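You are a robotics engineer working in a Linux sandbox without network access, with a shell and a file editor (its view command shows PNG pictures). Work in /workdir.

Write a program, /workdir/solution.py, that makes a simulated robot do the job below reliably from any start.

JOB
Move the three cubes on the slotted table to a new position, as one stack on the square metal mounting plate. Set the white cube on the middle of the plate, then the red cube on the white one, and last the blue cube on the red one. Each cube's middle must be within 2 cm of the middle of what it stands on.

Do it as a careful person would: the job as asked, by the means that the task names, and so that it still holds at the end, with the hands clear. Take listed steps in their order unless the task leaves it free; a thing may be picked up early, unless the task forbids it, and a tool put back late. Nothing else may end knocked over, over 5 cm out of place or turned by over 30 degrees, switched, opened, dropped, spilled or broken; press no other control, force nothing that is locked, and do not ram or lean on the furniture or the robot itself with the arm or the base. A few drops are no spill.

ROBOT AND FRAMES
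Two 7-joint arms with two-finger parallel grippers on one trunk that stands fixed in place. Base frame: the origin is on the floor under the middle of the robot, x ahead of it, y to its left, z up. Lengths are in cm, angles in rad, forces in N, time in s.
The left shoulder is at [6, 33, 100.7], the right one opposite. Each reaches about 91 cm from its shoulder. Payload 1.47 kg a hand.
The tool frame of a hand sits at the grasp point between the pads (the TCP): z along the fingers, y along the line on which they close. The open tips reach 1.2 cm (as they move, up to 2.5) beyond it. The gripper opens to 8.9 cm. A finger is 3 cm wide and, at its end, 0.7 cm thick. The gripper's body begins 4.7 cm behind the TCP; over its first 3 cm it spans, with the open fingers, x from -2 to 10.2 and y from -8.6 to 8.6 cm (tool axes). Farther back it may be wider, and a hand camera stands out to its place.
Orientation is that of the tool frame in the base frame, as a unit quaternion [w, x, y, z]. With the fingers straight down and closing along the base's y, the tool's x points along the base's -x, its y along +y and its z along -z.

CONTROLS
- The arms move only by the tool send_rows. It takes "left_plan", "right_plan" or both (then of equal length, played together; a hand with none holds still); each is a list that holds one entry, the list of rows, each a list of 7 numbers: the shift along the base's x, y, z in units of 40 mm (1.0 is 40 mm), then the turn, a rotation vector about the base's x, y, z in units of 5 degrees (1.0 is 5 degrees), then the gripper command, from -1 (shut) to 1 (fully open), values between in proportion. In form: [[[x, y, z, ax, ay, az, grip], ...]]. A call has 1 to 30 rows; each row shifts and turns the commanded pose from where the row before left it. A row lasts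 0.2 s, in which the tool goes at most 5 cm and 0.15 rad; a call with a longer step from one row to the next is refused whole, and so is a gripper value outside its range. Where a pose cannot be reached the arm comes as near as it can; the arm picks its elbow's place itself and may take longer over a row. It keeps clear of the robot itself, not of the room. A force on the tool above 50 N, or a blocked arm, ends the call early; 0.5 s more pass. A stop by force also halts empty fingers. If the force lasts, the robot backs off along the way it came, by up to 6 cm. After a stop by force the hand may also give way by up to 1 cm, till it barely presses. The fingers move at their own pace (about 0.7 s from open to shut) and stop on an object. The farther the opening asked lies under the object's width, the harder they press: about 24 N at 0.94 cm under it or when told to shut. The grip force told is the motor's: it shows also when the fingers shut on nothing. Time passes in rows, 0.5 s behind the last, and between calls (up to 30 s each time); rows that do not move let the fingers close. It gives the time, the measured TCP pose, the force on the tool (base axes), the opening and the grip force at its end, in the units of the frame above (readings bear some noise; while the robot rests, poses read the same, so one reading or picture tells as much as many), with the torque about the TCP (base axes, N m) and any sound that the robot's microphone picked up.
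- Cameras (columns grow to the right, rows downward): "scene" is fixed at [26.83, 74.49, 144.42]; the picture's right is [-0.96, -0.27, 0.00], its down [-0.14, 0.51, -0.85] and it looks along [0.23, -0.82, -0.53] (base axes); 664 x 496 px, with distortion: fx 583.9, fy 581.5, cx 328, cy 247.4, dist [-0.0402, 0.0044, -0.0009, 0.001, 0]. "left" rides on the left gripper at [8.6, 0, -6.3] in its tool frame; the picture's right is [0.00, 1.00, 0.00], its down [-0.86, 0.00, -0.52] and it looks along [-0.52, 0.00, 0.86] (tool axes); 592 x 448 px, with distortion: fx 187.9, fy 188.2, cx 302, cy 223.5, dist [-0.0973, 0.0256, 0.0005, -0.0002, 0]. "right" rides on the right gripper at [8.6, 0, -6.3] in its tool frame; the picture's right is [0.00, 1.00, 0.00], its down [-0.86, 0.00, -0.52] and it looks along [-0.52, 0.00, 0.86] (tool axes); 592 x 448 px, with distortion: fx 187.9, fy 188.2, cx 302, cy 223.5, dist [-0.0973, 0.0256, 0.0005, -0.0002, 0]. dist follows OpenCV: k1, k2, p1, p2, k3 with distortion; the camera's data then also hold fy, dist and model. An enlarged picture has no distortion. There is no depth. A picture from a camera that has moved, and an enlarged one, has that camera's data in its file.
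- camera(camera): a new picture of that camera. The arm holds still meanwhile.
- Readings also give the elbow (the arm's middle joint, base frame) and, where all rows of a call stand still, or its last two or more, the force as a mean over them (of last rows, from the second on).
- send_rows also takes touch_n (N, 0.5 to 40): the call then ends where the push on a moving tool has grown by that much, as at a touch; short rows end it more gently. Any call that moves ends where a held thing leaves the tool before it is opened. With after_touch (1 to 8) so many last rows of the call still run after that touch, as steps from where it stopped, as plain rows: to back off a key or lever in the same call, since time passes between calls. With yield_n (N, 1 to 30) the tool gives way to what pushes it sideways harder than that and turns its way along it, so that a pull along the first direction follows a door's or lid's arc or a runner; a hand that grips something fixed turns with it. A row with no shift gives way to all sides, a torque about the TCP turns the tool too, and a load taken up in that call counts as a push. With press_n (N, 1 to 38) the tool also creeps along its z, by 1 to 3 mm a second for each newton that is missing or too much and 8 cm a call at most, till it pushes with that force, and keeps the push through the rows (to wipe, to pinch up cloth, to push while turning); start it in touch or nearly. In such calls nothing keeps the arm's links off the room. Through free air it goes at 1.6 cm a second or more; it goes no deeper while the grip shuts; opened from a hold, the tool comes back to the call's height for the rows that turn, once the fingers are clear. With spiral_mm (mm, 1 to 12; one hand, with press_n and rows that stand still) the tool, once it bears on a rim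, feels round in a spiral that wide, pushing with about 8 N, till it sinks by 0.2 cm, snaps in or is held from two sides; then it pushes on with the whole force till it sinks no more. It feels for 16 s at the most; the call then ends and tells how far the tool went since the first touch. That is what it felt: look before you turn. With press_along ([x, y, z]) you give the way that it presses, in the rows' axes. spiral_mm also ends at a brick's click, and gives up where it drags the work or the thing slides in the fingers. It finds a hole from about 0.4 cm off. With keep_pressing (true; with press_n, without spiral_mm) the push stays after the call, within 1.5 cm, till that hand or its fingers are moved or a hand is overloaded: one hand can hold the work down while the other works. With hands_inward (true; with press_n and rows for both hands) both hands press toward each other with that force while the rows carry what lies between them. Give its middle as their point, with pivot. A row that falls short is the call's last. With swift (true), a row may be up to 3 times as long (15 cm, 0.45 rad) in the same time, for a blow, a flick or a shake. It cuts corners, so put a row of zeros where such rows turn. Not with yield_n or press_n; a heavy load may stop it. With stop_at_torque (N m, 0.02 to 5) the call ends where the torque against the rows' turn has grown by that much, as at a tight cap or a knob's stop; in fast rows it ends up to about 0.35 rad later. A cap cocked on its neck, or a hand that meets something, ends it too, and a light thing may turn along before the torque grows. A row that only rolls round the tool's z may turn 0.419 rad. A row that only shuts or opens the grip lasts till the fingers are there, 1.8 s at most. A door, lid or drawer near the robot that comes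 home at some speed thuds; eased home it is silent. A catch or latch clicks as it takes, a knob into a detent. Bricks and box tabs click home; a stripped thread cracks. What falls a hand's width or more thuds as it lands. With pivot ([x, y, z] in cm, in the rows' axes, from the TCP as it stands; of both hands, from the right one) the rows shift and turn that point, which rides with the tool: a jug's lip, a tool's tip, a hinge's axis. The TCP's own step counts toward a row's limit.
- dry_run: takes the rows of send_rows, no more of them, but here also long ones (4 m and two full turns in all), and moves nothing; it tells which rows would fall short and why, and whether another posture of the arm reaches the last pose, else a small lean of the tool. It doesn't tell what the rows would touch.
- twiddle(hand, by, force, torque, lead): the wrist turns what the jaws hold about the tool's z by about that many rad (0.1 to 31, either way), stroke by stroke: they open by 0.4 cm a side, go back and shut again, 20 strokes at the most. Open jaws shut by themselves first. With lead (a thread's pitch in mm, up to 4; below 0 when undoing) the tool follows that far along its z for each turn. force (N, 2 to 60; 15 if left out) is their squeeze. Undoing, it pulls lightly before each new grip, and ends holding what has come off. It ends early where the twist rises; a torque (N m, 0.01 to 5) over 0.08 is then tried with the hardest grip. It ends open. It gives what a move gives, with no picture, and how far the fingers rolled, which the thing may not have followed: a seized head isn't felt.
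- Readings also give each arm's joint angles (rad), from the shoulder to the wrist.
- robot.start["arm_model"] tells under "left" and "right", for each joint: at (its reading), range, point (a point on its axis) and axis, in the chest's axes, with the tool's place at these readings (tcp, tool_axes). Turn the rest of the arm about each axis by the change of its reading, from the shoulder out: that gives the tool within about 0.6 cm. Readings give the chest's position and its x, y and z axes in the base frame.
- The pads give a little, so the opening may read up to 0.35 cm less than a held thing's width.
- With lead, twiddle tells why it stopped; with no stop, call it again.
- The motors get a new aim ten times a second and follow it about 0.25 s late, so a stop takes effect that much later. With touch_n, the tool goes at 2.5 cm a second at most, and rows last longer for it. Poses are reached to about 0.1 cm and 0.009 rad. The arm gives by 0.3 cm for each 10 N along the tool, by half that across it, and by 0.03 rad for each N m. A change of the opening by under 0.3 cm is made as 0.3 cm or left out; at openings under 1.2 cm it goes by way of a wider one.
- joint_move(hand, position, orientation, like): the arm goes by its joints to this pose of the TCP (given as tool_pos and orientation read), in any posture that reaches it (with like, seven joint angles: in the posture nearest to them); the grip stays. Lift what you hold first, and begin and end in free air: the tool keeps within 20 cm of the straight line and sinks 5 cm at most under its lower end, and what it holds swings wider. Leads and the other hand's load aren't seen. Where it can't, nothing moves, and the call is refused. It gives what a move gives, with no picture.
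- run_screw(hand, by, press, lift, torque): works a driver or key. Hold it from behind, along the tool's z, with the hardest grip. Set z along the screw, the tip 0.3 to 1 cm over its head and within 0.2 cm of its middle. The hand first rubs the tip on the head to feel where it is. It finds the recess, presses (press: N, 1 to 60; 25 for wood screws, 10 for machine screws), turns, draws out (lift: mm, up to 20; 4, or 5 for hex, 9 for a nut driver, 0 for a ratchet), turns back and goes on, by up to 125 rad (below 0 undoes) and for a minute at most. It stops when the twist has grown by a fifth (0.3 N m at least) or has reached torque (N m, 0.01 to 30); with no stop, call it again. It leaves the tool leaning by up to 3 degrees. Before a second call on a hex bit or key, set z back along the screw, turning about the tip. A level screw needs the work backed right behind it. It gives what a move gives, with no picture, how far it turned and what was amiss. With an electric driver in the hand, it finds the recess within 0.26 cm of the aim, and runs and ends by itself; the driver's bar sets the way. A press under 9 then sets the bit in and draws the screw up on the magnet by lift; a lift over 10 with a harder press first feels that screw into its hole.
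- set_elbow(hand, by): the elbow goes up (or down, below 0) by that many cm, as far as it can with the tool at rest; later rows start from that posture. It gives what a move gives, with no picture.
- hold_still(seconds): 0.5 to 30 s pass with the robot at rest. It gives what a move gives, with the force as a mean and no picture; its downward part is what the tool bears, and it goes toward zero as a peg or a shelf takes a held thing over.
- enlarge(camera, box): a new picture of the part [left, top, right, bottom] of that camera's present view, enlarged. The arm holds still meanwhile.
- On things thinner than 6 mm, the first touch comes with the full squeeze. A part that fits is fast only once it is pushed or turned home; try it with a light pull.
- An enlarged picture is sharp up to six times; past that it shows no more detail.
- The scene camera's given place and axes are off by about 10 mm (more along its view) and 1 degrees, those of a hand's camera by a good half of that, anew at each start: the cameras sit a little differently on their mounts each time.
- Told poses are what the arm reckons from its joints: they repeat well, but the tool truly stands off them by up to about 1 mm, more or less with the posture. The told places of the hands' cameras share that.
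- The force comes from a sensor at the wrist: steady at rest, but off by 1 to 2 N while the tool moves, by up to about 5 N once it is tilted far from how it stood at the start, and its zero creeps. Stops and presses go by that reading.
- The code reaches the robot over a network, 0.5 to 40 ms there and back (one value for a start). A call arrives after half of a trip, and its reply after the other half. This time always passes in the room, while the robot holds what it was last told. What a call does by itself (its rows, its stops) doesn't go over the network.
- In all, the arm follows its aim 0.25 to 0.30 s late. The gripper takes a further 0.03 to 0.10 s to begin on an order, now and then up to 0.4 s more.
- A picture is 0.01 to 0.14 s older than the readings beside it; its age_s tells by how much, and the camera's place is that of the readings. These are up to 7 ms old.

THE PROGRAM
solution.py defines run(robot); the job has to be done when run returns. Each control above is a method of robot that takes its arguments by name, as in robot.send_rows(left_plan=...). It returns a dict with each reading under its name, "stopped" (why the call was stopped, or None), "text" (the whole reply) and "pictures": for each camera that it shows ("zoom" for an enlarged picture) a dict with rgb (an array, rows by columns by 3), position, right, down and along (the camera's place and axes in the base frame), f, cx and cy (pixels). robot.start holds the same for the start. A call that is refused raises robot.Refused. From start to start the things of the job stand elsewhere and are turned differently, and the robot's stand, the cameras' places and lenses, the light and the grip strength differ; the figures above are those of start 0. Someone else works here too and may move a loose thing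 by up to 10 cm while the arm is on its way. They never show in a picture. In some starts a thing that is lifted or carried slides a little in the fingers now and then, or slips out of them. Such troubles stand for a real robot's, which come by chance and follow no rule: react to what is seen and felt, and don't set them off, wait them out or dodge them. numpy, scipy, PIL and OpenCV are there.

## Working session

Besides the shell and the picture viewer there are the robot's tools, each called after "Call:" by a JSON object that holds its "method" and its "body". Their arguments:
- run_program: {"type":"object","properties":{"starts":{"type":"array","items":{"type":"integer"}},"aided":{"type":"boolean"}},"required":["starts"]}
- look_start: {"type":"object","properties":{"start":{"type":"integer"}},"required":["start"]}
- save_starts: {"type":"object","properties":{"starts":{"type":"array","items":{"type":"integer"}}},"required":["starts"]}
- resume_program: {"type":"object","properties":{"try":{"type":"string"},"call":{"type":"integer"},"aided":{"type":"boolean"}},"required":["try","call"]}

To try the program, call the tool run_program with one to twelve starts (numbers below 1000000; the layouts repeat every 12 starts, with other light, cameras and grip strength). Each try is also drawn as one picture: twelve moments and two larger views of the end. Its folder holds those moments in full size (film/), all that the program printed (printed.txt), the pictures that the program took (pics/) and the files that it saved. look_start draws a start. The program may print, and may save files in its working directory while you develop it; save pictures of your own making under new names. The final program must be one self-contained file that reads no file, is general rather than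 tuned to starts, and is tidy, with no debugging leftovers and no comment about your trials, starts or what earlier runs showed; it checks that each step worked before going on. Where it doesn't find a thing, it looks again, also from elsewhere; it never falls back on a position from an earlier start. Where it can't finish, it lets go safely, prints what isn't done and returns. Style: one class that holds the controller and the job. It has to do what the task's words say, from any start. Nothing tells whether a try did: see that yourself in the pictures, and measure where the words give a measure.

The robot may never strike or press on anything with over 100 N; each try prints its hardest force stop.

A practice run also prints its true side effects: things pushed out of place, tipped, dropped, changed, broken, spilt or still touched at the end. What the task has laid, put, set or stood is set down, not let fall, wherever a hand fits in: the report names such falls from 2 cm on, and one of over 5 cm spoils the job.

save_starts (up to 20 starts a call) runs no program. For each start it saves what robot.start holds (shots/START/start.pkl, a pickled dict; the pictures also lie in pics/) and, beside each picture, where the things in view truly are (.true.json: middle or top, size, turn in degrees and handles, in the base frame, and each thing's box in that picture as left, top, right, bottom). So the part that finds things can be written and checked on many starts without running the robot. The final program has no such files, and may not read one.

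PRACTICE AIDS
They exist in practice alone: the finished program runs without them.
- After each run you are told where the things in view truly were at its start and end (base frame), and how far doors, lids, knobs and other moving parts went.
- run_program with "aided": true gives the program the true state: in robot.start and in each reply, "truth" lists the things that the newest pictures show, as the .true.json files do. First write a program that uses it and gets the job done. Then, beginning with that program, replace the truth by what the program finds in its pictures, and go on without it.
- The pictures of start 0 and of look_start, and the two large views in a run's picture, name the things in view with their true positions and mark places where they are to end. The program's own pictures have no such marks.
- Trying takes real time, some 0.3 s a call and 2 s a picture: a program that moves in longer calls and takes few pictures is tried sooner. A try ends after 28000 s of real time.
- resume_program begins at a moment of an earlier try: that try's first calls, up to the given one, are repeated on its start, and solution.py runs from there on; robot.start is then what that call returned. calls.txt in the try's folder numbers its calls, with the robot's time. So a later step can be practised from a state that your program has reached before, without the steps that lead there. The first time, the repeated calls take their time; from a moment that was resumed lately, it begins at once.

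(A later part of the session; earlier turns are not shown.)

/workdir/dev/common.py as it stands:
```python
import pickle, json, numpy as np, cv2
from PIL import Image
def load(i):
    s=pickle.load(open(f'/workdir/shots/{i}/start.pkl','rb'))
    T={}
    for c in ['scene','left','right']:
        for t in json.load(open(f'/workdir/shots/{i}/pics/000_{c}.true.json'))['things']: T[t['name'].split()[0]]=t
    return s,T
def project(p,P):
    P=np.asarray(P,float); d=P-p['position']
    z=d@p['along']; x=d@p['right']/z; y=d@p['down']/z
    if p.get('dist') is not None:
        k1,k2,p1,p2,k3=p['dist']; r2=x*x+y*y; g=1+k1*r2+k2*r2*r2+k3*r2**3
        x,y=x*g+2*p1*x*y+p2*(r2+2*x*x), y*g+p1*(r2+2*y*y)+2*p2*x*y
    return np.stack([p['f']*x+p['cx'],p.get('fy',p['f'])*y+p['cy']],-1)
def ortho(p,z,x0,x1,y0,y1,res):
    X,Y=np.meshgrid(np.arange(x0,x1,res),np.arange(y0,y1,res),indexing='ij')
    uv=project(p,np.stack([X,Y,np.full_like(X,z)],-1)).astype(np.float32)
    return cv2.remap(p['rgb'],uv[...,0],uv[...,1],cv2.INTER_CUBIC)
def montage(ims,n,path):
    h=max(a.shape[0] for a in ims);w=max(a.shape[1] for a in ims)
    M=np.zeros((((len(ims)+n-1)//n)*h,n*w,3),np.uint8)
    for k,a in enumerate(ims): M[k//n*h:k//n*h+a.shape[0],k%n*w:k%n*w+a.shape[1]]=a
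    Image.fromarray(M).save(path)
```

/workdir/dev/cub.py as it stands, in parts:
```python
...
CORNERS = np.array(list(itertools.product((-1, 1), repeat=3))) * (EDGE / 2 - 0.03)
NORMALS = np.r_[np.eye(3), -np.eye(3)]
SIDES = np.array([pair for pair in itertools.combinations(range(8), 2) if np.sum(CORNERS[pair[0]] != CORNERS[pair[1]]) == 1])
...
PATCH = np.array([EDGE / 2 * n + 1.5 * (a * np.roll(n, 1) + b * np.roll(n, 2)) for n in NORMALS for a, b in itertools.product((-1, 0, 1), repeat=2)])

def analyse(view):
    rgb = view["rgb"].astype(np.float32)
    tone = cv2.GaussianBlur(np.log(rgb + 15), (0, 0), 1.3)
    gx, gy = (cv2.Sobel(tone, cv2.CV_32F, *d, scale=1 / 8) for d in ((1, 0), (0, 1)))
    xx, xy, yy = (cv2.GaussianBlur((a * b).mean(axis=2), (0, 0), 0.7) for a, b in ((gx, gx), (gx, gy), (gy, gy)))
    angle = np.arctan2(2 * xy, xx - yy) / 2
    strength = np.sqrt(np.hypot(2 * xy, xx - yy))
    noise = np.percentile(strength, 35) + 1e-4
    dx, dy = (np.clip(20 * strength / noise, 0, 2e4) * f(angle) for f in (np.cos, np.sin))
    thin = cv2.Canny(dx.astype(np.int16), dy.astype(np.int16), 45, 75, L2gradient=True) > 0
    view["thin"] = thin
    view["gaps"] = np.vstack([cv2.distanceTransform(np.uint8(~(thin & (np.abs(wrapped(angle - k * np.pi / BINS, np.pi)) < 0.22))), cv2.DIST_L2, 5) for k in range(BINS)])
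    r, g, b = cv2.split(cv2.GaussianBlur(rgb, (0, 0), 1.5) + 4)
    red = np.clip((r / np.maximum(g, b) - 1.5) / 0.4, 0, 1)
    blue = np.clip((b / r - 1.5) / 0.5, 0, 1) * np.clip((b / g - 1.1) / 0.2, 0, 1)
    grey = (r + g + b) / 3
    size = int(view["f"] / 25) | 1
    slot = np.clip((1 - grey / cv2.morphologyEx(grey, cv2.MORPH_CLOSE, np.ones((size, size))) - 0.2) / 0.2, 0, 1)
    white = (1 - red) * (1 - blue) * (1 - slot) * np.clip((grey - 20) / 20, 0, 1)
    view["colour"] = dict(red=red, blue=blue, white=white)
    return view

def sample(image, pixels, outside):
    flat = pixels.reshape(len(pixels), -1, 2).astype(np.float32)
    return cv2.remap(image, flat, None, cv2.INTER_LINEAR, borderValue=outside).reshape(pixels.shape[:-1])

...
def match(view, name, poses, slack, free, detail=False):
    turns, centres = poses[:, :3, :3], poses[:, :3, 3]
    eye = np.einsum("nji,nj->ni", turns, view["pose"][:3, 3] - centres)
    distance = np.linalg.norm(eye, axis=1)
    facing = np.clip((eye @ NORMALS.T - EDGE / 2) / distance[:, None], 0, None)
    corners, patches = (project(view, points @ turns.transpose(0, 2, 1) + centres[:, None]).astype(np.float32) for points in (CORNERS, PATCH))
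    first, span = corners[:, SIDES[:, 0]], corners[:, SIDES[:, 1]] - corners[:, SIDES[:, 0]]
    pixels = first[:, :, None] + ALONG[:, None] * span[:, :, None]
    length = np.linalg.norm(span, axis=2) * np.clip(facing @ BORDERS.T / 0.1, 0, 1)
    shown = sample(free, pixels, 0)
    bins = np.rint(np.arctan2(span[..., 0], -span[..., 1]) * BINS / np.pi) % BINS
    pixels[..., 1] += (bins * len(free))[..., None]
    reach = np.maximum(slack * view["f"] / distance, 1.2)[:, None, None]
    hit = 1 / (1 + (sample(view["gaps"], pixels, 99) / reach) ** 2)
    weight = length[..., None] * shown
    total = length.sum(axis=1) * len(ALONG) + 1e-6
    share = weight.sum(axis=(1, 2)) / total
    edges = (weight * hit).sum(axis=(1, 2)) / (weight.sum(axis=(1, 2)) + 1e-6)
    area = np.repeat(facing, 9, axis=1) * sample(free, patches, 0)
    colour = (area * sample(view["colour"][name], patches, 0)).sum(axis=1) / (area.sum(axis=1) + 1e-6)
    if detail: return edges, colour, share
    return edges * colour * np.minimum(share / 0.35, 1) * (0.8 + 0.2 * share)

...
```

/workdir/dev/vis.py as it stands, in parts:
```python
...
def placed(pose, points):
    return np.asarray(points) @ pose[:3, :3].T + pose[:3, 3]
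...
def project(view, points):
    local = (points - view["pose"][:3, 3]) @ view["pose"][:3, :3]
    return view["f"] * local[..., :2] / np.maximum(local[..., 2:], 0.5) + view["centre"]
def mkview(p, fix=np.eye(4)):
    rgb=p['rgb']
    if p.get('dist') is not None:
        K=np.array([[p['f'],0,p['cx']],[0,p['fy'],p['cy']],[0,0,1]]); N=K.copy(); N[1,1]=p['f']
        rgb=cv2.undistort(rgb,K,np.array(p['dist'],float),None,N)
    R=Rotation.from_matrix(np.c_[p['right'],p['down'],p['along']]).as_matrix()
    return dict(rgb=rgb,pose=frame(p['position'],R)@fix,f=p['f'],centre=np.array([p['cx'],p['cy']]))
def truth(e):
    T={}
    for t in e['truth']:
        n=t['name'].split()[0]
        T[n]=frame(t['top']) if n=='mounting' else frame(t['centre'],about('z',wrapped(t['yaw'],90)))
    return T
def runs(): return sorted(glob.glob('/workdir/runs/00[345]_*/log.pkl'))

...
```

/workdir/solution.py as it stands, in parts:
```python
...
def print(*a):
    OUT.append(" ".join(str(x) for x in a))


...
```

View /workdir/pics/t_survey.png

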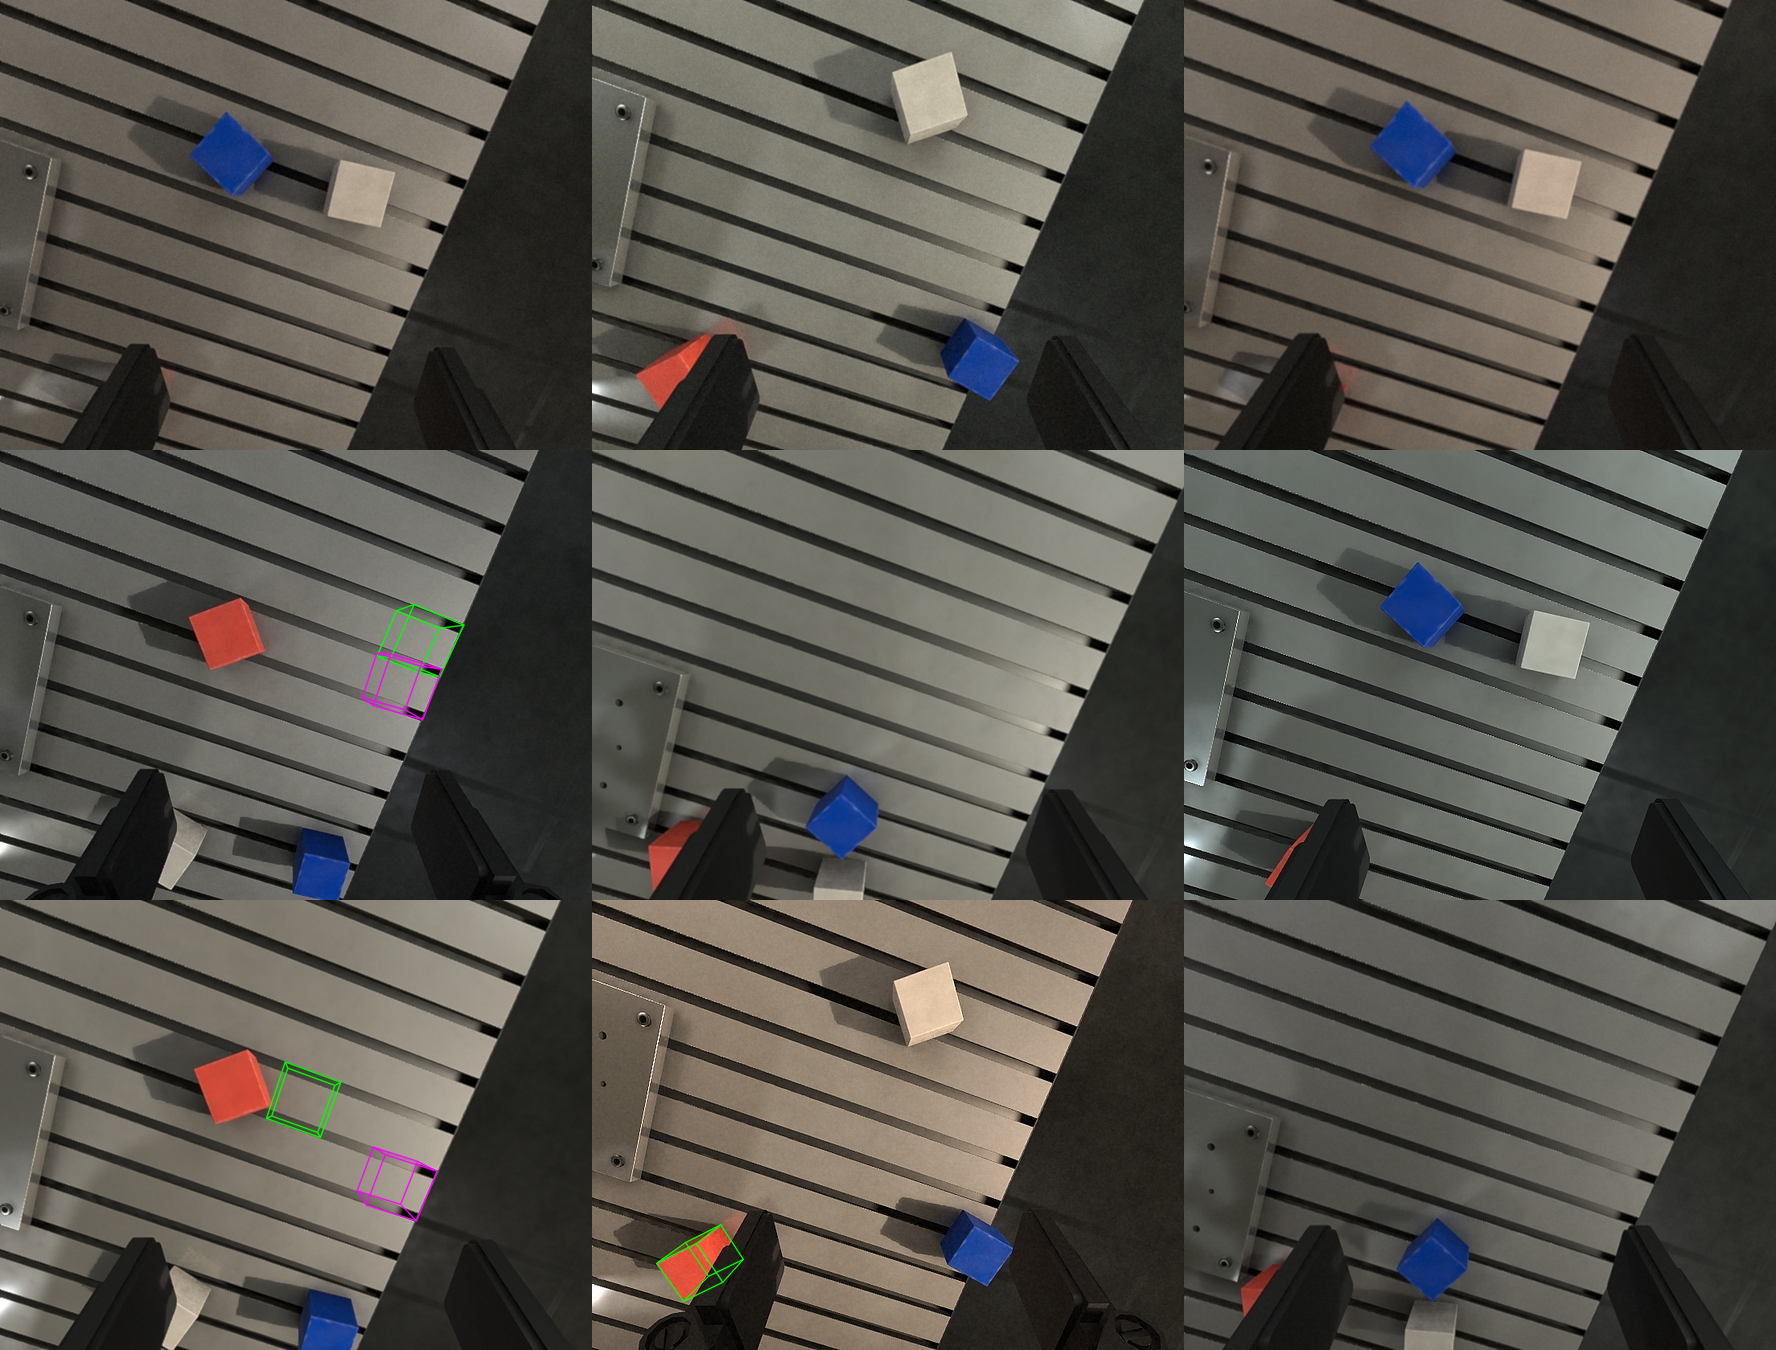

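View /workdir/pics/t_start.png

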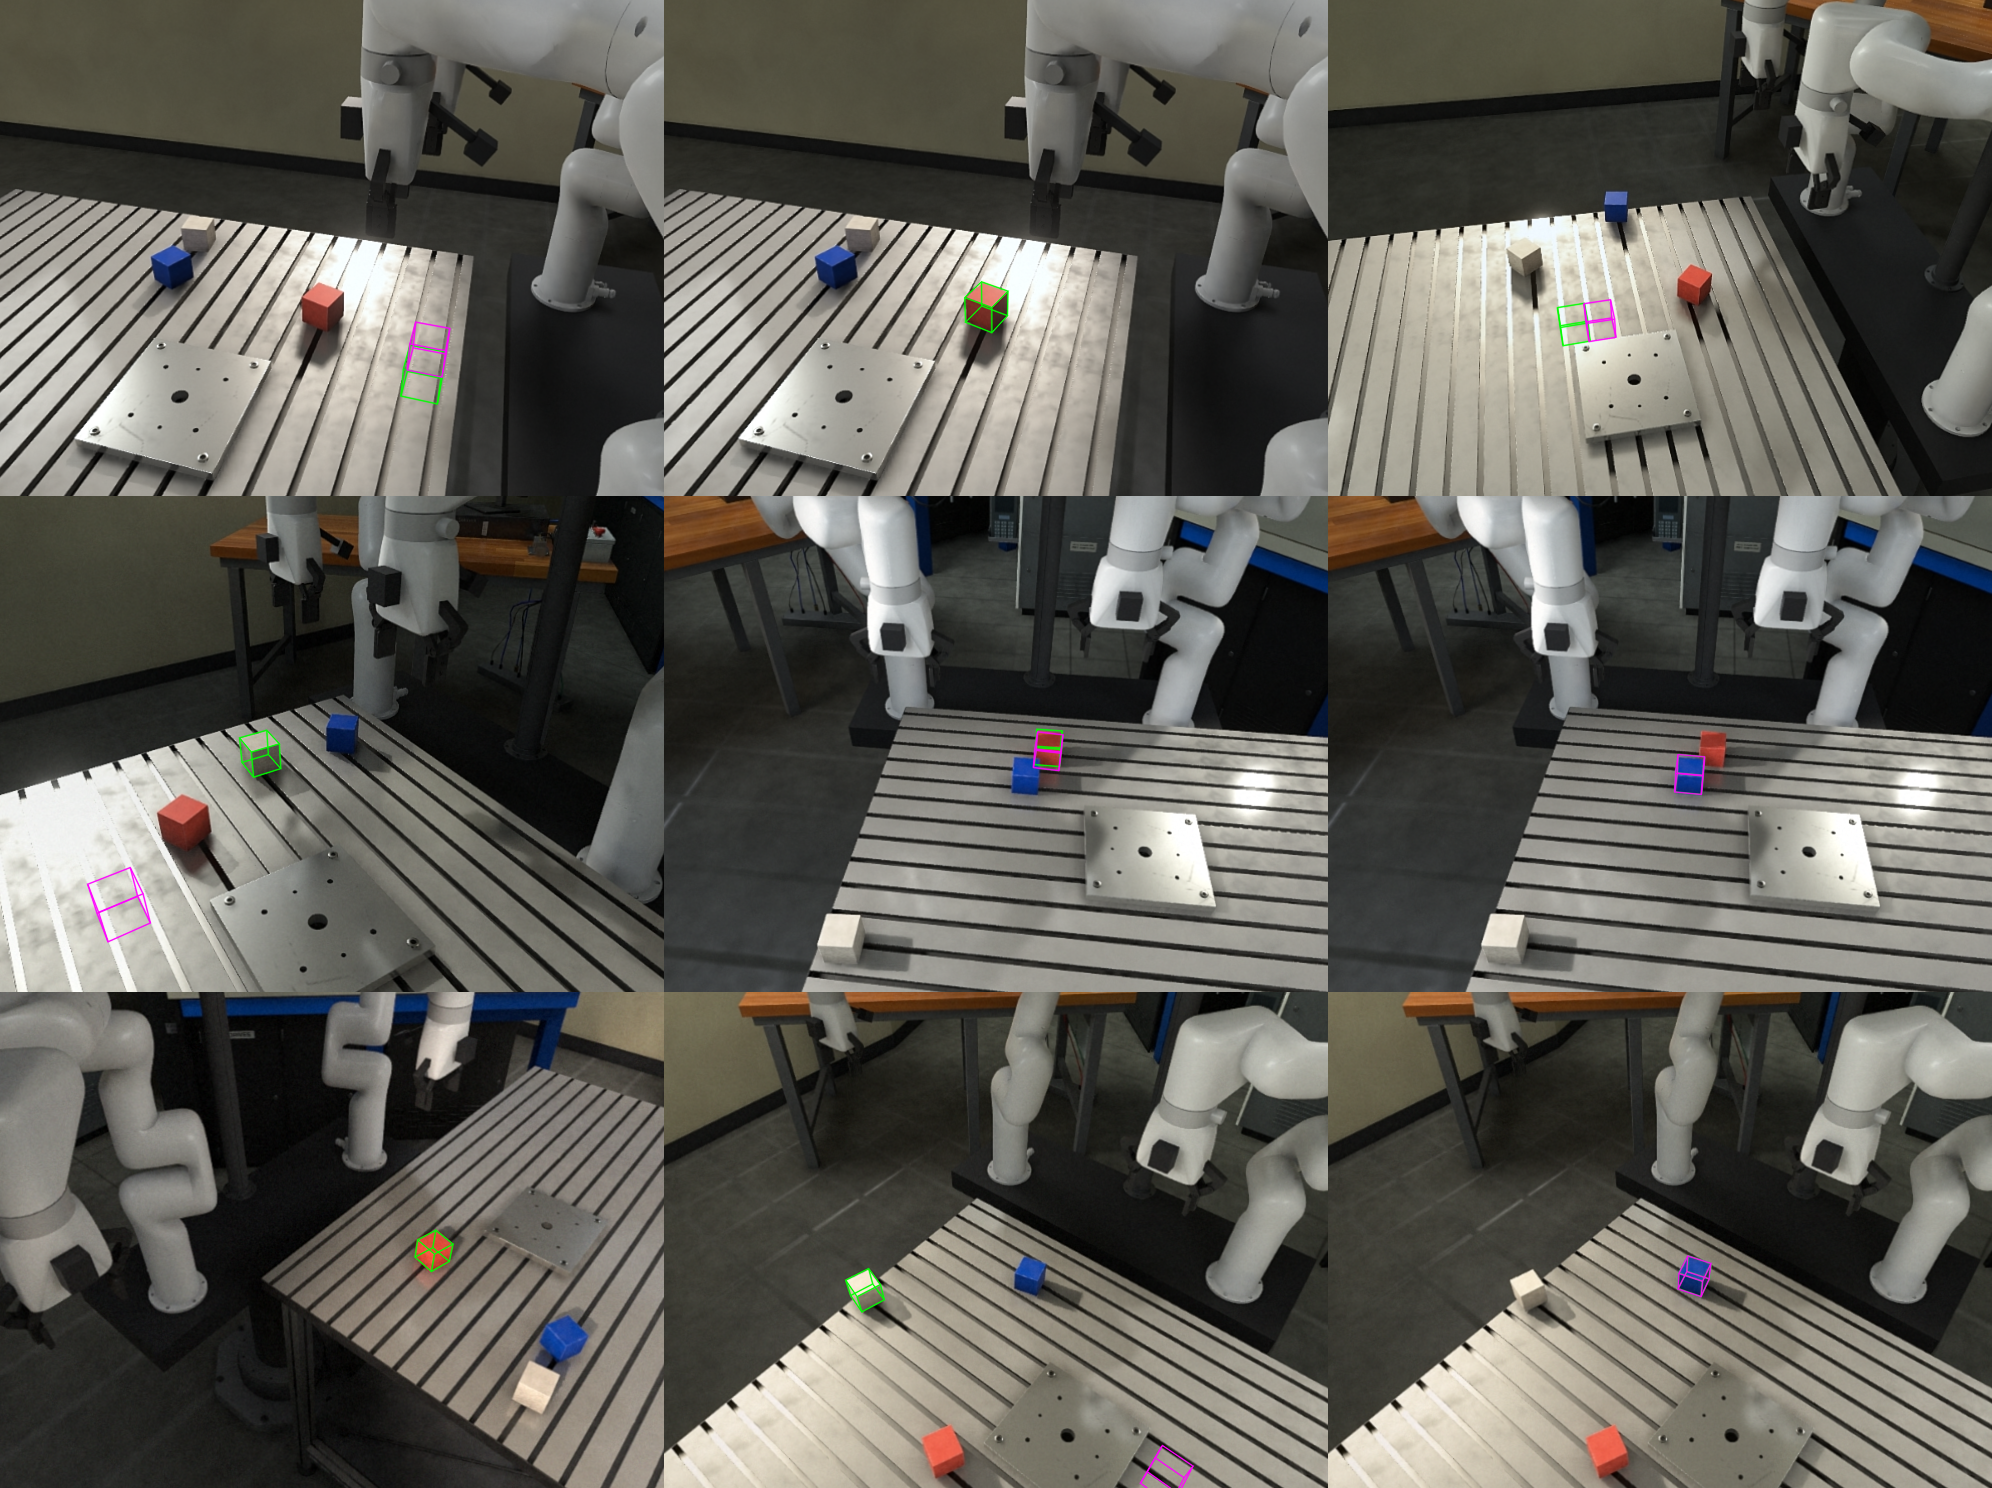

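```bash
cd /workdir/dev; cat > t_col.py <<'EOF'
from cub import *
np.set_printoptions(precision=2,suppress=True,linewidth=200)
FIX=pickle.load(open('fix.pkl','rb')); C={'white':[],'red':[],'blue':[]}
for f in runs():
    for e in pickle.load(open(f,'rb')):
        t=e['tag'].split()
        if t[0] not in('hover','around','after','held'): continue
        v=mkview(e['pic'],FIX[f,e['cam']]); p=truth(e)[t[1]]
        eye=placed(np.linalg.inv(p),v['pose'][:3,3]); ok=np.repeat((NORMALS@eye-2.5)/np.linalg.norm(eye)>.2,9)
        C[t[1]].append(sample(cv2.GaussianBlur(v['rgb'].astype(np.float32),(0,0),1.5)[...,0],project(v,placed(p,PATCH[ok]))[:,None],0)[:,:0])
        px=np.rint(project(v,placed(p,PATCH[ok]))).astype(int); im=cv2.GaussianBlur(v['rgb'].astype(np.float32),(0,0),1.5)
        px=px[(px>=0).all(1)&(px[:,0]<592)&(px[:,1]<450)]
        C[t[1]][-1]=im[px[:,1],px[:,0]]+4
for n,c in C.items():
    r,g,b=np.concatenate(c).T; q=[0,.5,5,50,95,99.5,100]
    print(n,'r/max',np.percentile(r/np.maximum(g,b),q),'b/r',np.percentile(b/r,q),'b/g',np.percentile(b/g,q),'grey',np.percentile((r+g+b)/3,q))
EOF
python3 t_col.py
python3 - <<'EOF'
s=open('cub.py').read()
s=s.replace('''    edges = (weight * hit).sum(axis=(1, 2)) / (weight.sum(axis=(1, 2)) + 1e-6)
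''','''    per_axis = weight.sum(axis=2) @ AXES + 1e-6
    support = ((weight * hit).sum(axis=2) @ AXES + 1e-6) / per_axis
    edges = np.exp((per_axis * np.log(support + 0.01)).sum(axis=1) / per_axis.sum(axis=1))
''')
s=s.replace("ALONG =","AXES = CORNERS[SIDES[:, 0]] != CORNERS[SIDES[:, 1]]\nALONG =")
s=s.replace("def analyse(view):","def analyse(view):\n    distance = (view['pose'][2,3]-86)/-view['pose'][2,2]")
s=s.replace('size = int(view["f"] / 25) | 1','size = int(1.6 * view["f"] / distance) | 1')
s=s.replace("(r / np.maximum(g, b) - 1.5) / 0.4","(r / np.maximum(g, b) - 1.35) / 0.3")
s=s.replace("(b / r - 1.5) / 0.5","(b / r - 1.35) / 0.4")
open('cub.py','w').write(s)
EOF
python3 t_sur.py survey right > s1.txt & python3 t_sur.py start scene | tail -3; wait; tail -3 s1.txt; python3 t_cub.py hover & python3 t_cub.py after > s1.txt; wait; cat s1.txt
```

```text
white r/max [0.95 0.96 1.   1.06 1.12 1.15 1.16] b/r [0.69 0.7  0.76 0.84 0.94 0.98 0.99] b/g [0.78 0.8  0.85 0.89 0.95 0.97 0.98] grey [ 32.45  42.1   58.01 123.76 184.76 224.39 238.26]
red r/max [0.15 2.1  2.47 2.74 2.97 3.2  4.05] b/r [0.19 0.22 0.24 0.28 0.33 0.42 6.81] b/g [0.62 0.66 0.7  0.77 0.84 0.9  2.34] grey [ 14.06  20.08  37.99  83.76 124.04 147.94 151.98]
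blue r/max [0.05 0.05 0.07 0.17 0.32 0.49 0.74] b/r [ 1.36  2.05  3.15  5.92 13.89 18.76 21.93] b/g [1.58 1.73 1.99 2.31 2.55 2.81 2.92] grey [ 13.37  18.53  26.65  57.94  86.16  98.96 109.86]
0 26 true [0.29 0.53 0.61] false [0.43 0.52 0.6 ] 0.4
1 26 true [0.42 0.53 0.65] false [0.   0.   0.27] 0.03
2 26 true [0.47 0.58 0.65] false [0.   0.12 0.67] 0.03
0 38 true [0.   0.66 0.78] false [0.42 0.5  0.53] 0.24
1 35 true [0.   0.   0.76] false [0. 0. 0.] 0.02
2 34 true [0.62 0.7  0.74] false [0. 0. 0.] 0.03
005_start505 hover white 0.67 0.67 [ 5.46 -4.57 -0.01 24.07  0.  ]
0 33 score min/med 0.67 0.97 false max 0.67 mean [ 0.19 -0.14 -0.08  0.86  0.    0.28] std [0.93 0.79 0.09 4.12 0.   0.04]
1 29 score min/med 0.94 0.97 false max 0.65 mean [ 0.04  0.   -0.07  0.06  0.    0.22] std [0.06 0.07 0.08 0.43 0.   0.03]
2 30 score min/med 0.89 0.92 false max 0.55 mean [ 0.02  0.02 -0.13 -0.13  0.    0.23] std [0.06 0.07 0.08 0.5  0.   0.03]
0 33 score min/med 0.85 0.93 false max 0.6 mean [ 0.03  0.01 -0.1  -0.12  0.    0.31] std [0.07 0.08 0.1  0.42 0.   0.04]
1 29 score min/med 0.86 0.91 false max 0.63 mean [ 0.04  0.01 -0.1  -0.31  0.    0.25] std [0.06 0.06 0.06 0.49 0.   0.03]
2 30 score min/med 0.83 0.88 false max 0.59 mean [-0.02  0.03 -0.17 -0.04  0.    0.26] std [0.07 0.07 0.07 0.43 0.   0.03]
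```

```bash
cd /workdir; ls; ls dev runs; cat dev/aided_v1.py
```

```text
dev
pics
runs
shots
solution.py
start0
dev:
a.py
aided_v1.py
b.py
common.py
cub.py
fix.pkl
mont.py
s1.txt
t_col.py
t_cub.py
t_plate.py
t_scale.py
t_sur.py
vis.py

runs:
002_start0
003_start0
003_start6
004_start1
004_start10
004_start11
004_start12
004_start14
004_start2
004_start3
004_start4
004_start5
004_start7
004_start8
004_start9
005_start101
005_start1011
005_start1114
005_start1212
005_start202
005_start303
005_start404
005_start505
005_start606
005_start707
005_start808
005_start909
"""Aided development version: motion from the true state, records pictures."""
import itertools, pickle
import cv2
import numpy as np
from scipy.spatial.transform import Rotation

ORDER = ("white", "red", "blue")
HANDS = ("left", "right")
EDGE = 5.0
PLATE_HALF = np.array([10.0, 10.0, 0.75])
FULL_OPEN = 8.9
GRIP_RISE = 0.7
HOVER = 9.0
UP = np.array([0.0, 0.0, 1.0])


def frame(position=(0, 0, 0), turn=np.eye(3)):
    pose = np.eye(4)
    pose[:3, :3], pose[:3, 3] = turn, position
    return pose

def about(axis, degrees):
    return Rotation.from_euler(axis, degrees, degrees=True).as_matrix()

def raised(pose, height):
    return frame(pose[:3, 3] + height * UP, pose[:3, :3])

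def placed(pose, points):
    return np.asarray(points) @ pose[:3, :3].T + pose[:3, 3]

def wrapped(degrees, period=360.0):
    return (degrees + period / 2) % period - period / 2

def tool_turn(heading, lean):
    return about("z", heading) @ about("y", -lean) @ about("x", 180)


OUT = []
def print(*a):
    OUT.append(" ".join(str(x) for x in a))


class Setback(Exception):
    pass


class CubeStacker:
    def __init__(self, robot):
        self.robot = robot
        self.state = robot.start
        self.opening = {hand: FULL_OPEN for hand in HANDS}
        self.shoulder, self.roll_sign, self.mount = {}, {}, {}
        for hand in HANDS:
            arm = robot.start["arm_model"][hand]
            self.shoulder[hand] = np.add(robot.start["chest position"], arm["point"][0])
            self.roll_sign[hand] = -np.sign(np.dot(arm["axis"][6], arm["tool_axes"][2]))
            p = robot.start["pictures"][hand]
            self.mount[hand] = np.linalg.inv(self.tool(hand)) @ frame(p["position"], np.c_[p["right"], p["down"], p["along"]])
        self.cubes = {}
        self.held = None
        self.log = []
        self.take_truth(robot.start)

    def take_truth(self, reply):
        for t in reply["truth"]:
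            n = t["name"].split()[0]
            if n == "mounting":
                self.plate = frame(t["top"]); self.table = t["top"][2] - 1.5
            elif n in ORDER:
                self.cubes[n] = frame(t["centre"], about("z", wrapped(t["yaw"], 90)))

    def tool(self, hand):
        w, x, y, z = self.state[hand + "_orientation"]
        return frame(self.state[hand + "_tool_pos"], Rotation.from_quat([x, y, z, w]).as_matrix())

    def snap(self, cam, tag, point=None, radius=None):
        if point is None:
            r = self.robot.camera(camera=cam); p = r["pictures"][cam]
        else:
            if cam == "scene":
                q = self.robot.start["pictures"]["scene"]; C = frame(q["position"], np.c_[q["right"], q["down"], q["along"]])
            else:
                q = self.robot.start["pictures"][cam]; C = self.tool(cam) @ self.mount[cam]
            d = placed(np.linalg.inv(C), point); xy = d[:2] / d[2]; r2 = xy @ xy
            uv = xy * (1 + q["dist"][0] * r2 + q["dist"][1] * r2 * r2) * q["f"] + [q["cx"], q["cy"]]
            h = q["f"] * radius / d[2]; H, W = q["rgb"].shape[:2]
            box = [max(0, uv[0] - h), max(0, uv[1] - h), min(W, uv[0] + h), min(H, uv[1] + h)]
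            r = self.robot.enlarge(camera=cam, box=[int(b) for b in box]); p = r["pictures"]["zoom"]
        self.log.append(dict(tag=tag, cam=cam, pic=p, truth=r["truth"], tool={h: self.tool(h) for h in HANDS},
                             width={h: self.state[h + "_gripper_width"] for h in HANDS}, held=self.held, zoom=point is not None))
        old = dict(self.cubes)
        self.take_truth(r)
        for n in self.cubes:
            if n in old and np.linalg.norm(old[n][:3, 3] - self.cubes[n][:3, 3]) > .5 and not (self.held and self.held[1] == n):
                print(f"   t={self.state['time_s']} {tag}: {n} was {old[n][:3,3]} now", [t for t in r["truth"] if t["name"].startswith(n)])
        return r

    def bearing(self, hand, point):
        x, y = point[:2] - self.shoulder[hand][:2]
        return np.degrees(np.arctan2(y, x))

    def twist(self, hand, pose):
        return wrapped(np.degrees(np.arctan2(pose[0, 1], -pose[1, 1])) - self.bearing(hand, pose[:3, 3]))

    def wrist(self, hand, pose):
        axis = pose[:3, 2]
        hub = pose[:3, 3] - 24.7 * axis
        inward = self.shoulder[hand] - hub
        inward -= axis * (inward @ axis)
        return hub + 7.6 * inward / np.linalg.norm(inward)

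    def stretch(self, hand, pose):
        return np.linalg.norm(self.wrist(hand, pose) - self.shoulder[hand])

    def in_reach(self, hand, pose):
        return 24 < self.stretch(hand, pose) < 63 and abs(self.twist(hand, pose)) < 130

    def outline(self, hand, pose, opening, load=None):
        side = opening / 2
        tip = 2.1 - 0.9 * (opening - EDGE) / (FULL_OPEN - EDGE)
        balls = [(x, s * (side + r), z, r) for s in (-1, 1) for x in (-1.1, 0, 1.1)
                 for z, r in ((tip - 0.4, 0.4), (0, 0.5), (-1.5, 0.7))]
        balls += [(0, s * y, z, r) for s in (-1, 1)
                  for y, z, r in ((side + 1.2, -3, 1.5), (side + 2.6, -6, 1.7), (3, -7.2, 2.5), (2, -11, 3.6))]
        balls += [(0, 0, -7.2, 2.5), (-4.2, 0, -11, 2.2), (8.6, 0, -6.9, 2.3), (5.5, 0, -9.5, 1.5),
                  (0, 0, -16, 4.5), (0, 0, -21, 4.5)]
        if load is not None:
            balls += [(*placed(load, c), 0.5) for c in itertools.product((-2, 0, 2), repeat=3)]
        balls = np.array(balls)
        wrist = self.wrist(hand, pose)
        forearm = wrist + np.outer([0, 0.1, 0.2], self.shoulder[hand] - wrist)
        return np.r_[placed(pose, balls[:, :3]), forearm], np.r_[balls[:, 3], [6.0] * 3]

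    def clearance(self, hand, pose, opening, skip=(), load=None):
        centres, radii = self.outline(hand, pose, opening, load)
        boxes = [(cube, EDGE / 2) for name, cube in self.cubes.items() if name not in skip]
        boxes.append((raised(self.plate, -PLATE_HALF[2]), PLATE_HALF))
        gaps = [centres[:, 2] - self.table]
        for box, half in boxes:
            beyond = np.abs(placed(np.linalg.inv(box), centres)) - half
            gaps.append(np.linalg.norm(np.maximum(beyond, 0), axis=1) + np.minimum(beyond.max(axis=1), 0))
        return (np.min(gaps, axis=0) - radii).min()

    def between(self, hand, start, goal, step=4.0, turn=0.12):
        twists = [self.twist(hand, start), self.twist(hand, goal)]
        if abs(twists[0]) > 130:
            roll = self.roll_sign[hand] * np.degrees(self.state[hand + "_joint angles"][6])
            twists[0] = roll + wrapped(twists[0] - roll)
        first, last = (t + self.bearing(hand, p[:3, 3]) for t, p in zip(twists, (start, goal)))
        rest = about("z", -first) @ start[:3, :3]
        swing = Rotation.from_matrix(about("z", -last) @ goal[:3, :3] @ rest.T).as_rotvec()
        shift = goal[:3, 3] - start[:3, 3]
        angle = np.hypot(np.radians(last - first), np.linalg.norm(swing))
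        count = int(max(np.linalg.norm(shift) / step, angle / turn)) + 1
        return [frame(start[:3, 3] + s * shift,
                      about("z", first + s * (last - first)) @ Rotation.from_rotvec(s * swing).as_matrix() @ rest)
                for s in np.arange(1, count + 1) / count]

    def path(self, hand, start, stops, **pace):
        poses = [start]
        for stop in stops:
            poses += self.between(hand, poses[-1], stop, **pace)
        return poses

    def rows(self, hand, poses):
        grip = 2 * self.opening[hand] / FULL_OPEN - 1
        return [[*((b[:3, 3] - a[:3, 3]) / 4).tolist(),
                 *(Rotation.from_matrix(b[:3, :3] @ a[:3, :3].T).as_rotvec(degrees=True) / 5).tolist(), grip]
                for a, b in zip(poses, poses[1:])]

    def route(self, hand, start, goal, load=None, skip=()):
        opening = FULL_OPEN if load is None else EDGE
        for level in self.table + np.arange(10.5, 31, 2.5):
            ends = [raised(p, max(0.0, level - p[2, 3])) for p in (start, goal)]
            line = self.between(hand, *ends)
            middle = line[(len(line) - 1) // 2]
            inward = (self.shoulder[hand] - middle[:3, 3]) * [1, 1, 0]
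            for pull in (0, 0.15, 0.3):
                via = [frame(middle[:3, 3] + pull * inward, middle[:3, :3])] if pull else []
                poses = self.path(hand, ends[0], via + ends[1:])[1:]
                if all(22 < self.stretch(hand, p) < 63.8 and self.clearance(hand, p, opening, skip, load) > 2 for p in poses):
                    lift = ends[:1] if level > start[2, 3] + 0.3 else []
                    drop = [goal] if level > goal[2, 3] else []
                    return lift + via + ends[1:] + drop
        return None

    def feasible(self, hand, stops):
        rows = self.rows(hand, self.path(hand, self.tool(hand), stops, step=25, turn=0.8))
        text = self.robot.dry_run(**{hand + "_plan": [rows[:30]]})["text"]
        if "short" in text: print("   dry:", text)
        return "short" not in text

    def send(self, hand, rows, **options):
        for first in range(0, len(rows), 30):
            self.state = self.robot.send_rows(**{hand + "_plan": [rows[first:first + 30]]}, **options)
            extra = [l for l in self.state["text"].split("\n") if not l.startswith(("left_", "right_", "chest", "time_s", "left joints", "right joints"))]
            if extra: print("   ", self.state["time_s"], extra)
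            if self.state["stopped"]:
                return False
        return True

    def move(self, hand, stops):
        for stop in stops:
            if not self.send(hand, self.rows(hand, self.path(hand, self.tool(hand), [stop]))):
                raise Setback("stopped: " + self.state["stopped"])
            if np.linalg.norm(self.tool(hand)[:3, 3] - stop[:3, 3]) > 1:
                raise Setback("fell short")
        print("     at", hand, self.state["time_s"], self.state[hand + "_tool_pos"], "elbow", self.state[hand + "_elbow"], self.state[hand + "_joint angles"], self.state[hand + "_gripper_width"])

    def travel(self, hand, goal):
        load, skip = (self.held[2], [self.held[1]]) if self.held else (None, [])
        stops = self.route(hand, self.tool(hand), goal, load, skip)
        if stops is None:
            raise Setback("no route")
        self.move(hand, stops)

    def park(self, hand):
        side = np.sign(self.shoulder[hand][1])
        goal = frame(self.shoulder[hand] + [30, 20 * side, 10], tool_turn(20 * side, 0))
        if np.linalg.norm(self.tool(hand)[:3, 3] - goal[:3, 3]) > 2:
            self.travel(hand, goal)

    def call_up(self, hand):
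        self.park(HANDS[hand == "left"])

    def set_opening(self, hand, opening):
        self.opening[hand] = opening
        self.send(hand, self.rows(hand, [np.eye(4)] * 2))

    def view_from(self, hand, point, distance, twist, lean):
        options = []
        bearing = self.bearing(hand, point)
        for t, l in itertools.product(range(-120, 121, 15), range(-10, 51, 10)):
            pose = frame((0, 0, 0), tool_turn(bearing + t, l))
            pose[:3, 3] = point - placed(pose @ self.mount[hand], np.array([0, -0.1, 1]) * distance)
            if self.in_reach(hand, pose):
                options.append((abs(t - twist) + 2 * abs(l - lean), pose))
        self.call_up(hand)
        for _, pose in sorted(options, key=lambda o: o[0])[:12]:
            if self.clearance(hand, pose, FULL_OPEN) > 2.5:
                stops = self.route(hand, self.tool(hand), pose)
                if stops and self.feasible(hand, stops):
                    self.move(hand, stops)
                    return True
        print("no view", hand, point)
        return False

    def set_down_poses(self, hand, target, load):
        poses = [target @ frame(turn=about("z", 90 * k)) @ np.linalg.inv(load) for k in range(4)]
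        poses = [p for p in poses if self.in_reach(hand, p) and self.in_reach(hand, raised(p, self.rise_over(p)))]
        return sorted(poses, key=lambda p: abs(self.twist(hand, p)))

    def rise_over(self, pose):
        return max(5.5, self.table + 10.5 - pose[2, 3])

    def spots(self, name):
        spots = []
        for x, y in itertools.product((38, 44, 50, 56), (-8, -2, 4, 10)):
            point = np.array([x, y, self.table + EDGE / 2])
            room = min([np.linalg.norm((c[:3, 3] - point)[:2]) for n, c in self.cubes.items() if n != name] + [14])
            rim = np.abs(placed(np.linalg.inv(self.plate), point)[:2]).max() - PLATE_HALF[0]
            if room > 9 and rim > 6:
                spots.append((np.hypot(x - 48, y) - 3 * room, frame(point, about("z", self.bearing("left", point)))))
        return [s for _, s in sorted(spots, key=lambda s: s[0])]

    def plans(self, name, target):
        cube = self.cubes[name]
        plans = []
        for hand, k, lean in itertools.product(HANDS, range(4), (0, 10, 20, 30, 40, 50, -15, -25)):
            grasp = cube @ frame(GRIP_RISE * UP, tool_turn(90 * k, lean))
            if not (self.in_reach(hand, grasp) and self.in_reach(hand, raised(grasp, HOVER))):
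                continue
            for opening in (FULL_OPEN, 7.0):
                room = self.clearance(hand, raised(grasp, 0.6), opening, [name])
                if room > 0.9:
                    break
            if room < 0.2:
                continue
            load = np.linalg.inv(grasp) @ cube
            cost = abs(lean) + max(0, abs(lean) - 30) * 2 + 0.1 * abs(self.twist(hand, grasp)) + 10 * (opening < FULL_OPEN) + 60 * max(0, 1 - room) + 3 * max(0, self.stretch(hand, raised(grasp, HOVER)) - 60)
            if target is not None and self.set_down_poses(hand, target, load):
                plans.append((cost, hand, grasp, opening, target))
            elif target is None or hand == "right":
                plans.append((cost + 40, hand, grasp, opening, None))
        return sorted(plans, key=lambda p: p[0])

    def approach(self, name, target):
        for cost, hand, grasp, opening, goal in self.plans(name, target)[:10]:
            self.call_up(hand)
            hover = raised(grasp, HOVER)
            stops = self.route(hand, self.tool(hand), hover)
            if stops and self.feasible(hand, stops + [grasp]):
                print("plan", name, round(cost), hand, "lean", round(np.degrees(np.arcsin(grasp[2, 0]))), "twist", round(self.twist(hand, grasp)), opening, "direct" if goal is not None else "relay")
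                self.move(hand, stops)
                return hand, grasp, opening, goal
        raise Setback("no grasp")

    def lower(self, hand, goal, step, force):
        return not self.send(hand, self.rows(hand, self.path(hand, self.tool(hand), [goal], step=step)), touch_n=force)

    def transfer(self, name, target):
        while True:
            before = self.cubes[name]
            hand, grasp, opening, goal = self.approach(name, target)
            self.snap(hand, "hover_wide " + name)
            self.snap(hand, "hover " + name, before[:3, 3], 8)
            if np.linalg.norm(self.cubes[name][:3, 3] - before[:3, 3]) < .3:
                break
        if opening != self.opening[hand]:
            self.set_opening(hand, opening)
        if self.lower(hand, grasp, 0.5, 4):
            raise Setback("touch on the way down")
        self.snap(hand, "around " + name, self.cubes[name][:3, 3], 6)
        self.set_opening(hand, 0)
        print("  width", self.state[hand + "_gripper_width"], self.state[hand + "_gripper_force"])
        if abs(self.state[hand + "_gripper_width"] - EDGE) > 0.5:
            raise Setback("missed")
        self.held = (hand, name, np.linalg.inv(self.tool(hand)) @ self.cubes[name])
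        self.move(hand, [raised(grasp, self.rise_over(grasp))])
        self.look_held()
        for spot in ([goal] if goal is not None else self.spots(name)):
            poses = self.set_down_poses(hand, spot, self.held[2])
            if poses:
                break
        else:
            raise Setback("nowhere to put")
        pose = poses[0]
        self.travel(hand, raised(pose, self.rise_over(pose)))
        self.snap(hand, "over " + name, spot[:3, 3] + 1 * UP, 9)
        self.look_held()
        self.move(hand, [raised(pose, 2)])
        touched = self.lower(hand, raised(pose, -1), 0.2, 3)
        print("  touch", touched, round(self.tool(hand)[2, 3] - pose[2, 3], 2), self.state[hand + "_contact_force"], self.state[hand + "_gripper_width"])
        self.set_opening(hand, FULL_OPEN)
        self.held = None
        self.cubes[name] = spot
        self.move(hand, [raised(pose, self.rise_over(pose))])
        self.snap(hand, "after " + name, spot[:3, 3], 9)

    def look_held(self):
        hand, name, load = self.held
        r = self.snap(hand, "held " + name, self.tool(hand)[:3, 3], 6)
        print("  held", np.round(load[:3, 3], 2), "->", np.round((np.linalg.inv(self.tool(hand)) @ self.cubes[name])[:3, 3], 2), [(t["yaw"], t["tilt"]) for t in r["truth"] if t["name"].startswith(name)], self.state[hand + "_gripper_width"], self.state[hand + "_gripper_force"])

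    def next_job(self):
        for k, name in enumerate(ORDER):
            target = raised(self.plate, EDGE / 2) if k == 0 else raised(self.cubes[ORDER[k - 1]], EDGE)
            if np.linalg.norm(self.cubes[name][:3, 3] - target[:3, 3]) > 0.8:
                return name, target

    def run(self):
        for cam in ("scene", "left", "right"):
            self.log.append(dict(tag="start", cam=cam, pic=self.robot.start["pictures"][cam], truth=self.robot.start["truth"], tool={h: self.tool(h) for h in HANDS}, width={h: 8.9 for h in HANDS}, held=None, zoom=False))
        centre = self.plate[:3, 3]
        for hand, views in (("left", ((-75, 0, 22), (0, 35, 22), (75, 0, 22))), ("right", ((0, 50, 28), (-60, 30, 30)))):
            for twist, lean, d in views:
                if self.view_from(hand, centre, d, twist, lean):
                    self.snap(hand, "plate", centre, 11)
        for point in ((45, -12), (72, -10)):
            point = np.array([*point, self.table])
            if self.view_from("right", point, 34, 0, 25):
                self.snap("right", "survey_wide"); self.snap("right", "survey", point, 22)
        for _ in range(12):
            job = self.next_job()
            if not job:
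                break
            try:
                self.transfer(*job)
            except Setback as why:
                print("SETBACK", self.state["time_s"], why)
                self.held = None
                for hand in HANDS:
                    if self.opening[hand] < FULL_OPEN: self.set_opening(hand, FULL_OPEN)
                    t = self.tool(hand)
                    if t[2, 3] < self.table + 12: self.move(hand, [raised(t, self.table + 12 - t[2, 3])])
                    self.snap(hand, "lost_wide")
                self.snap("scene", "lost_wide")
        for twist in (-90, 90):
            if self.view_from("left", centre + 7.5 * UP, 26, twist, -10):
                self.snap("left", "final", centre + 7.5 * UP, 12)
        self.park("left"); self.park("right")
        self.snap("scene", "final", centre + 7.5 * UP, 14)


def run(robot):
    job = CubeStacker(robot)
    try:
        job.run()
    finally:
        open("out.txt", "w").write("\n".join(OUT))
        pickle.dump(job.log, open("log.pkl", "wb"))
```

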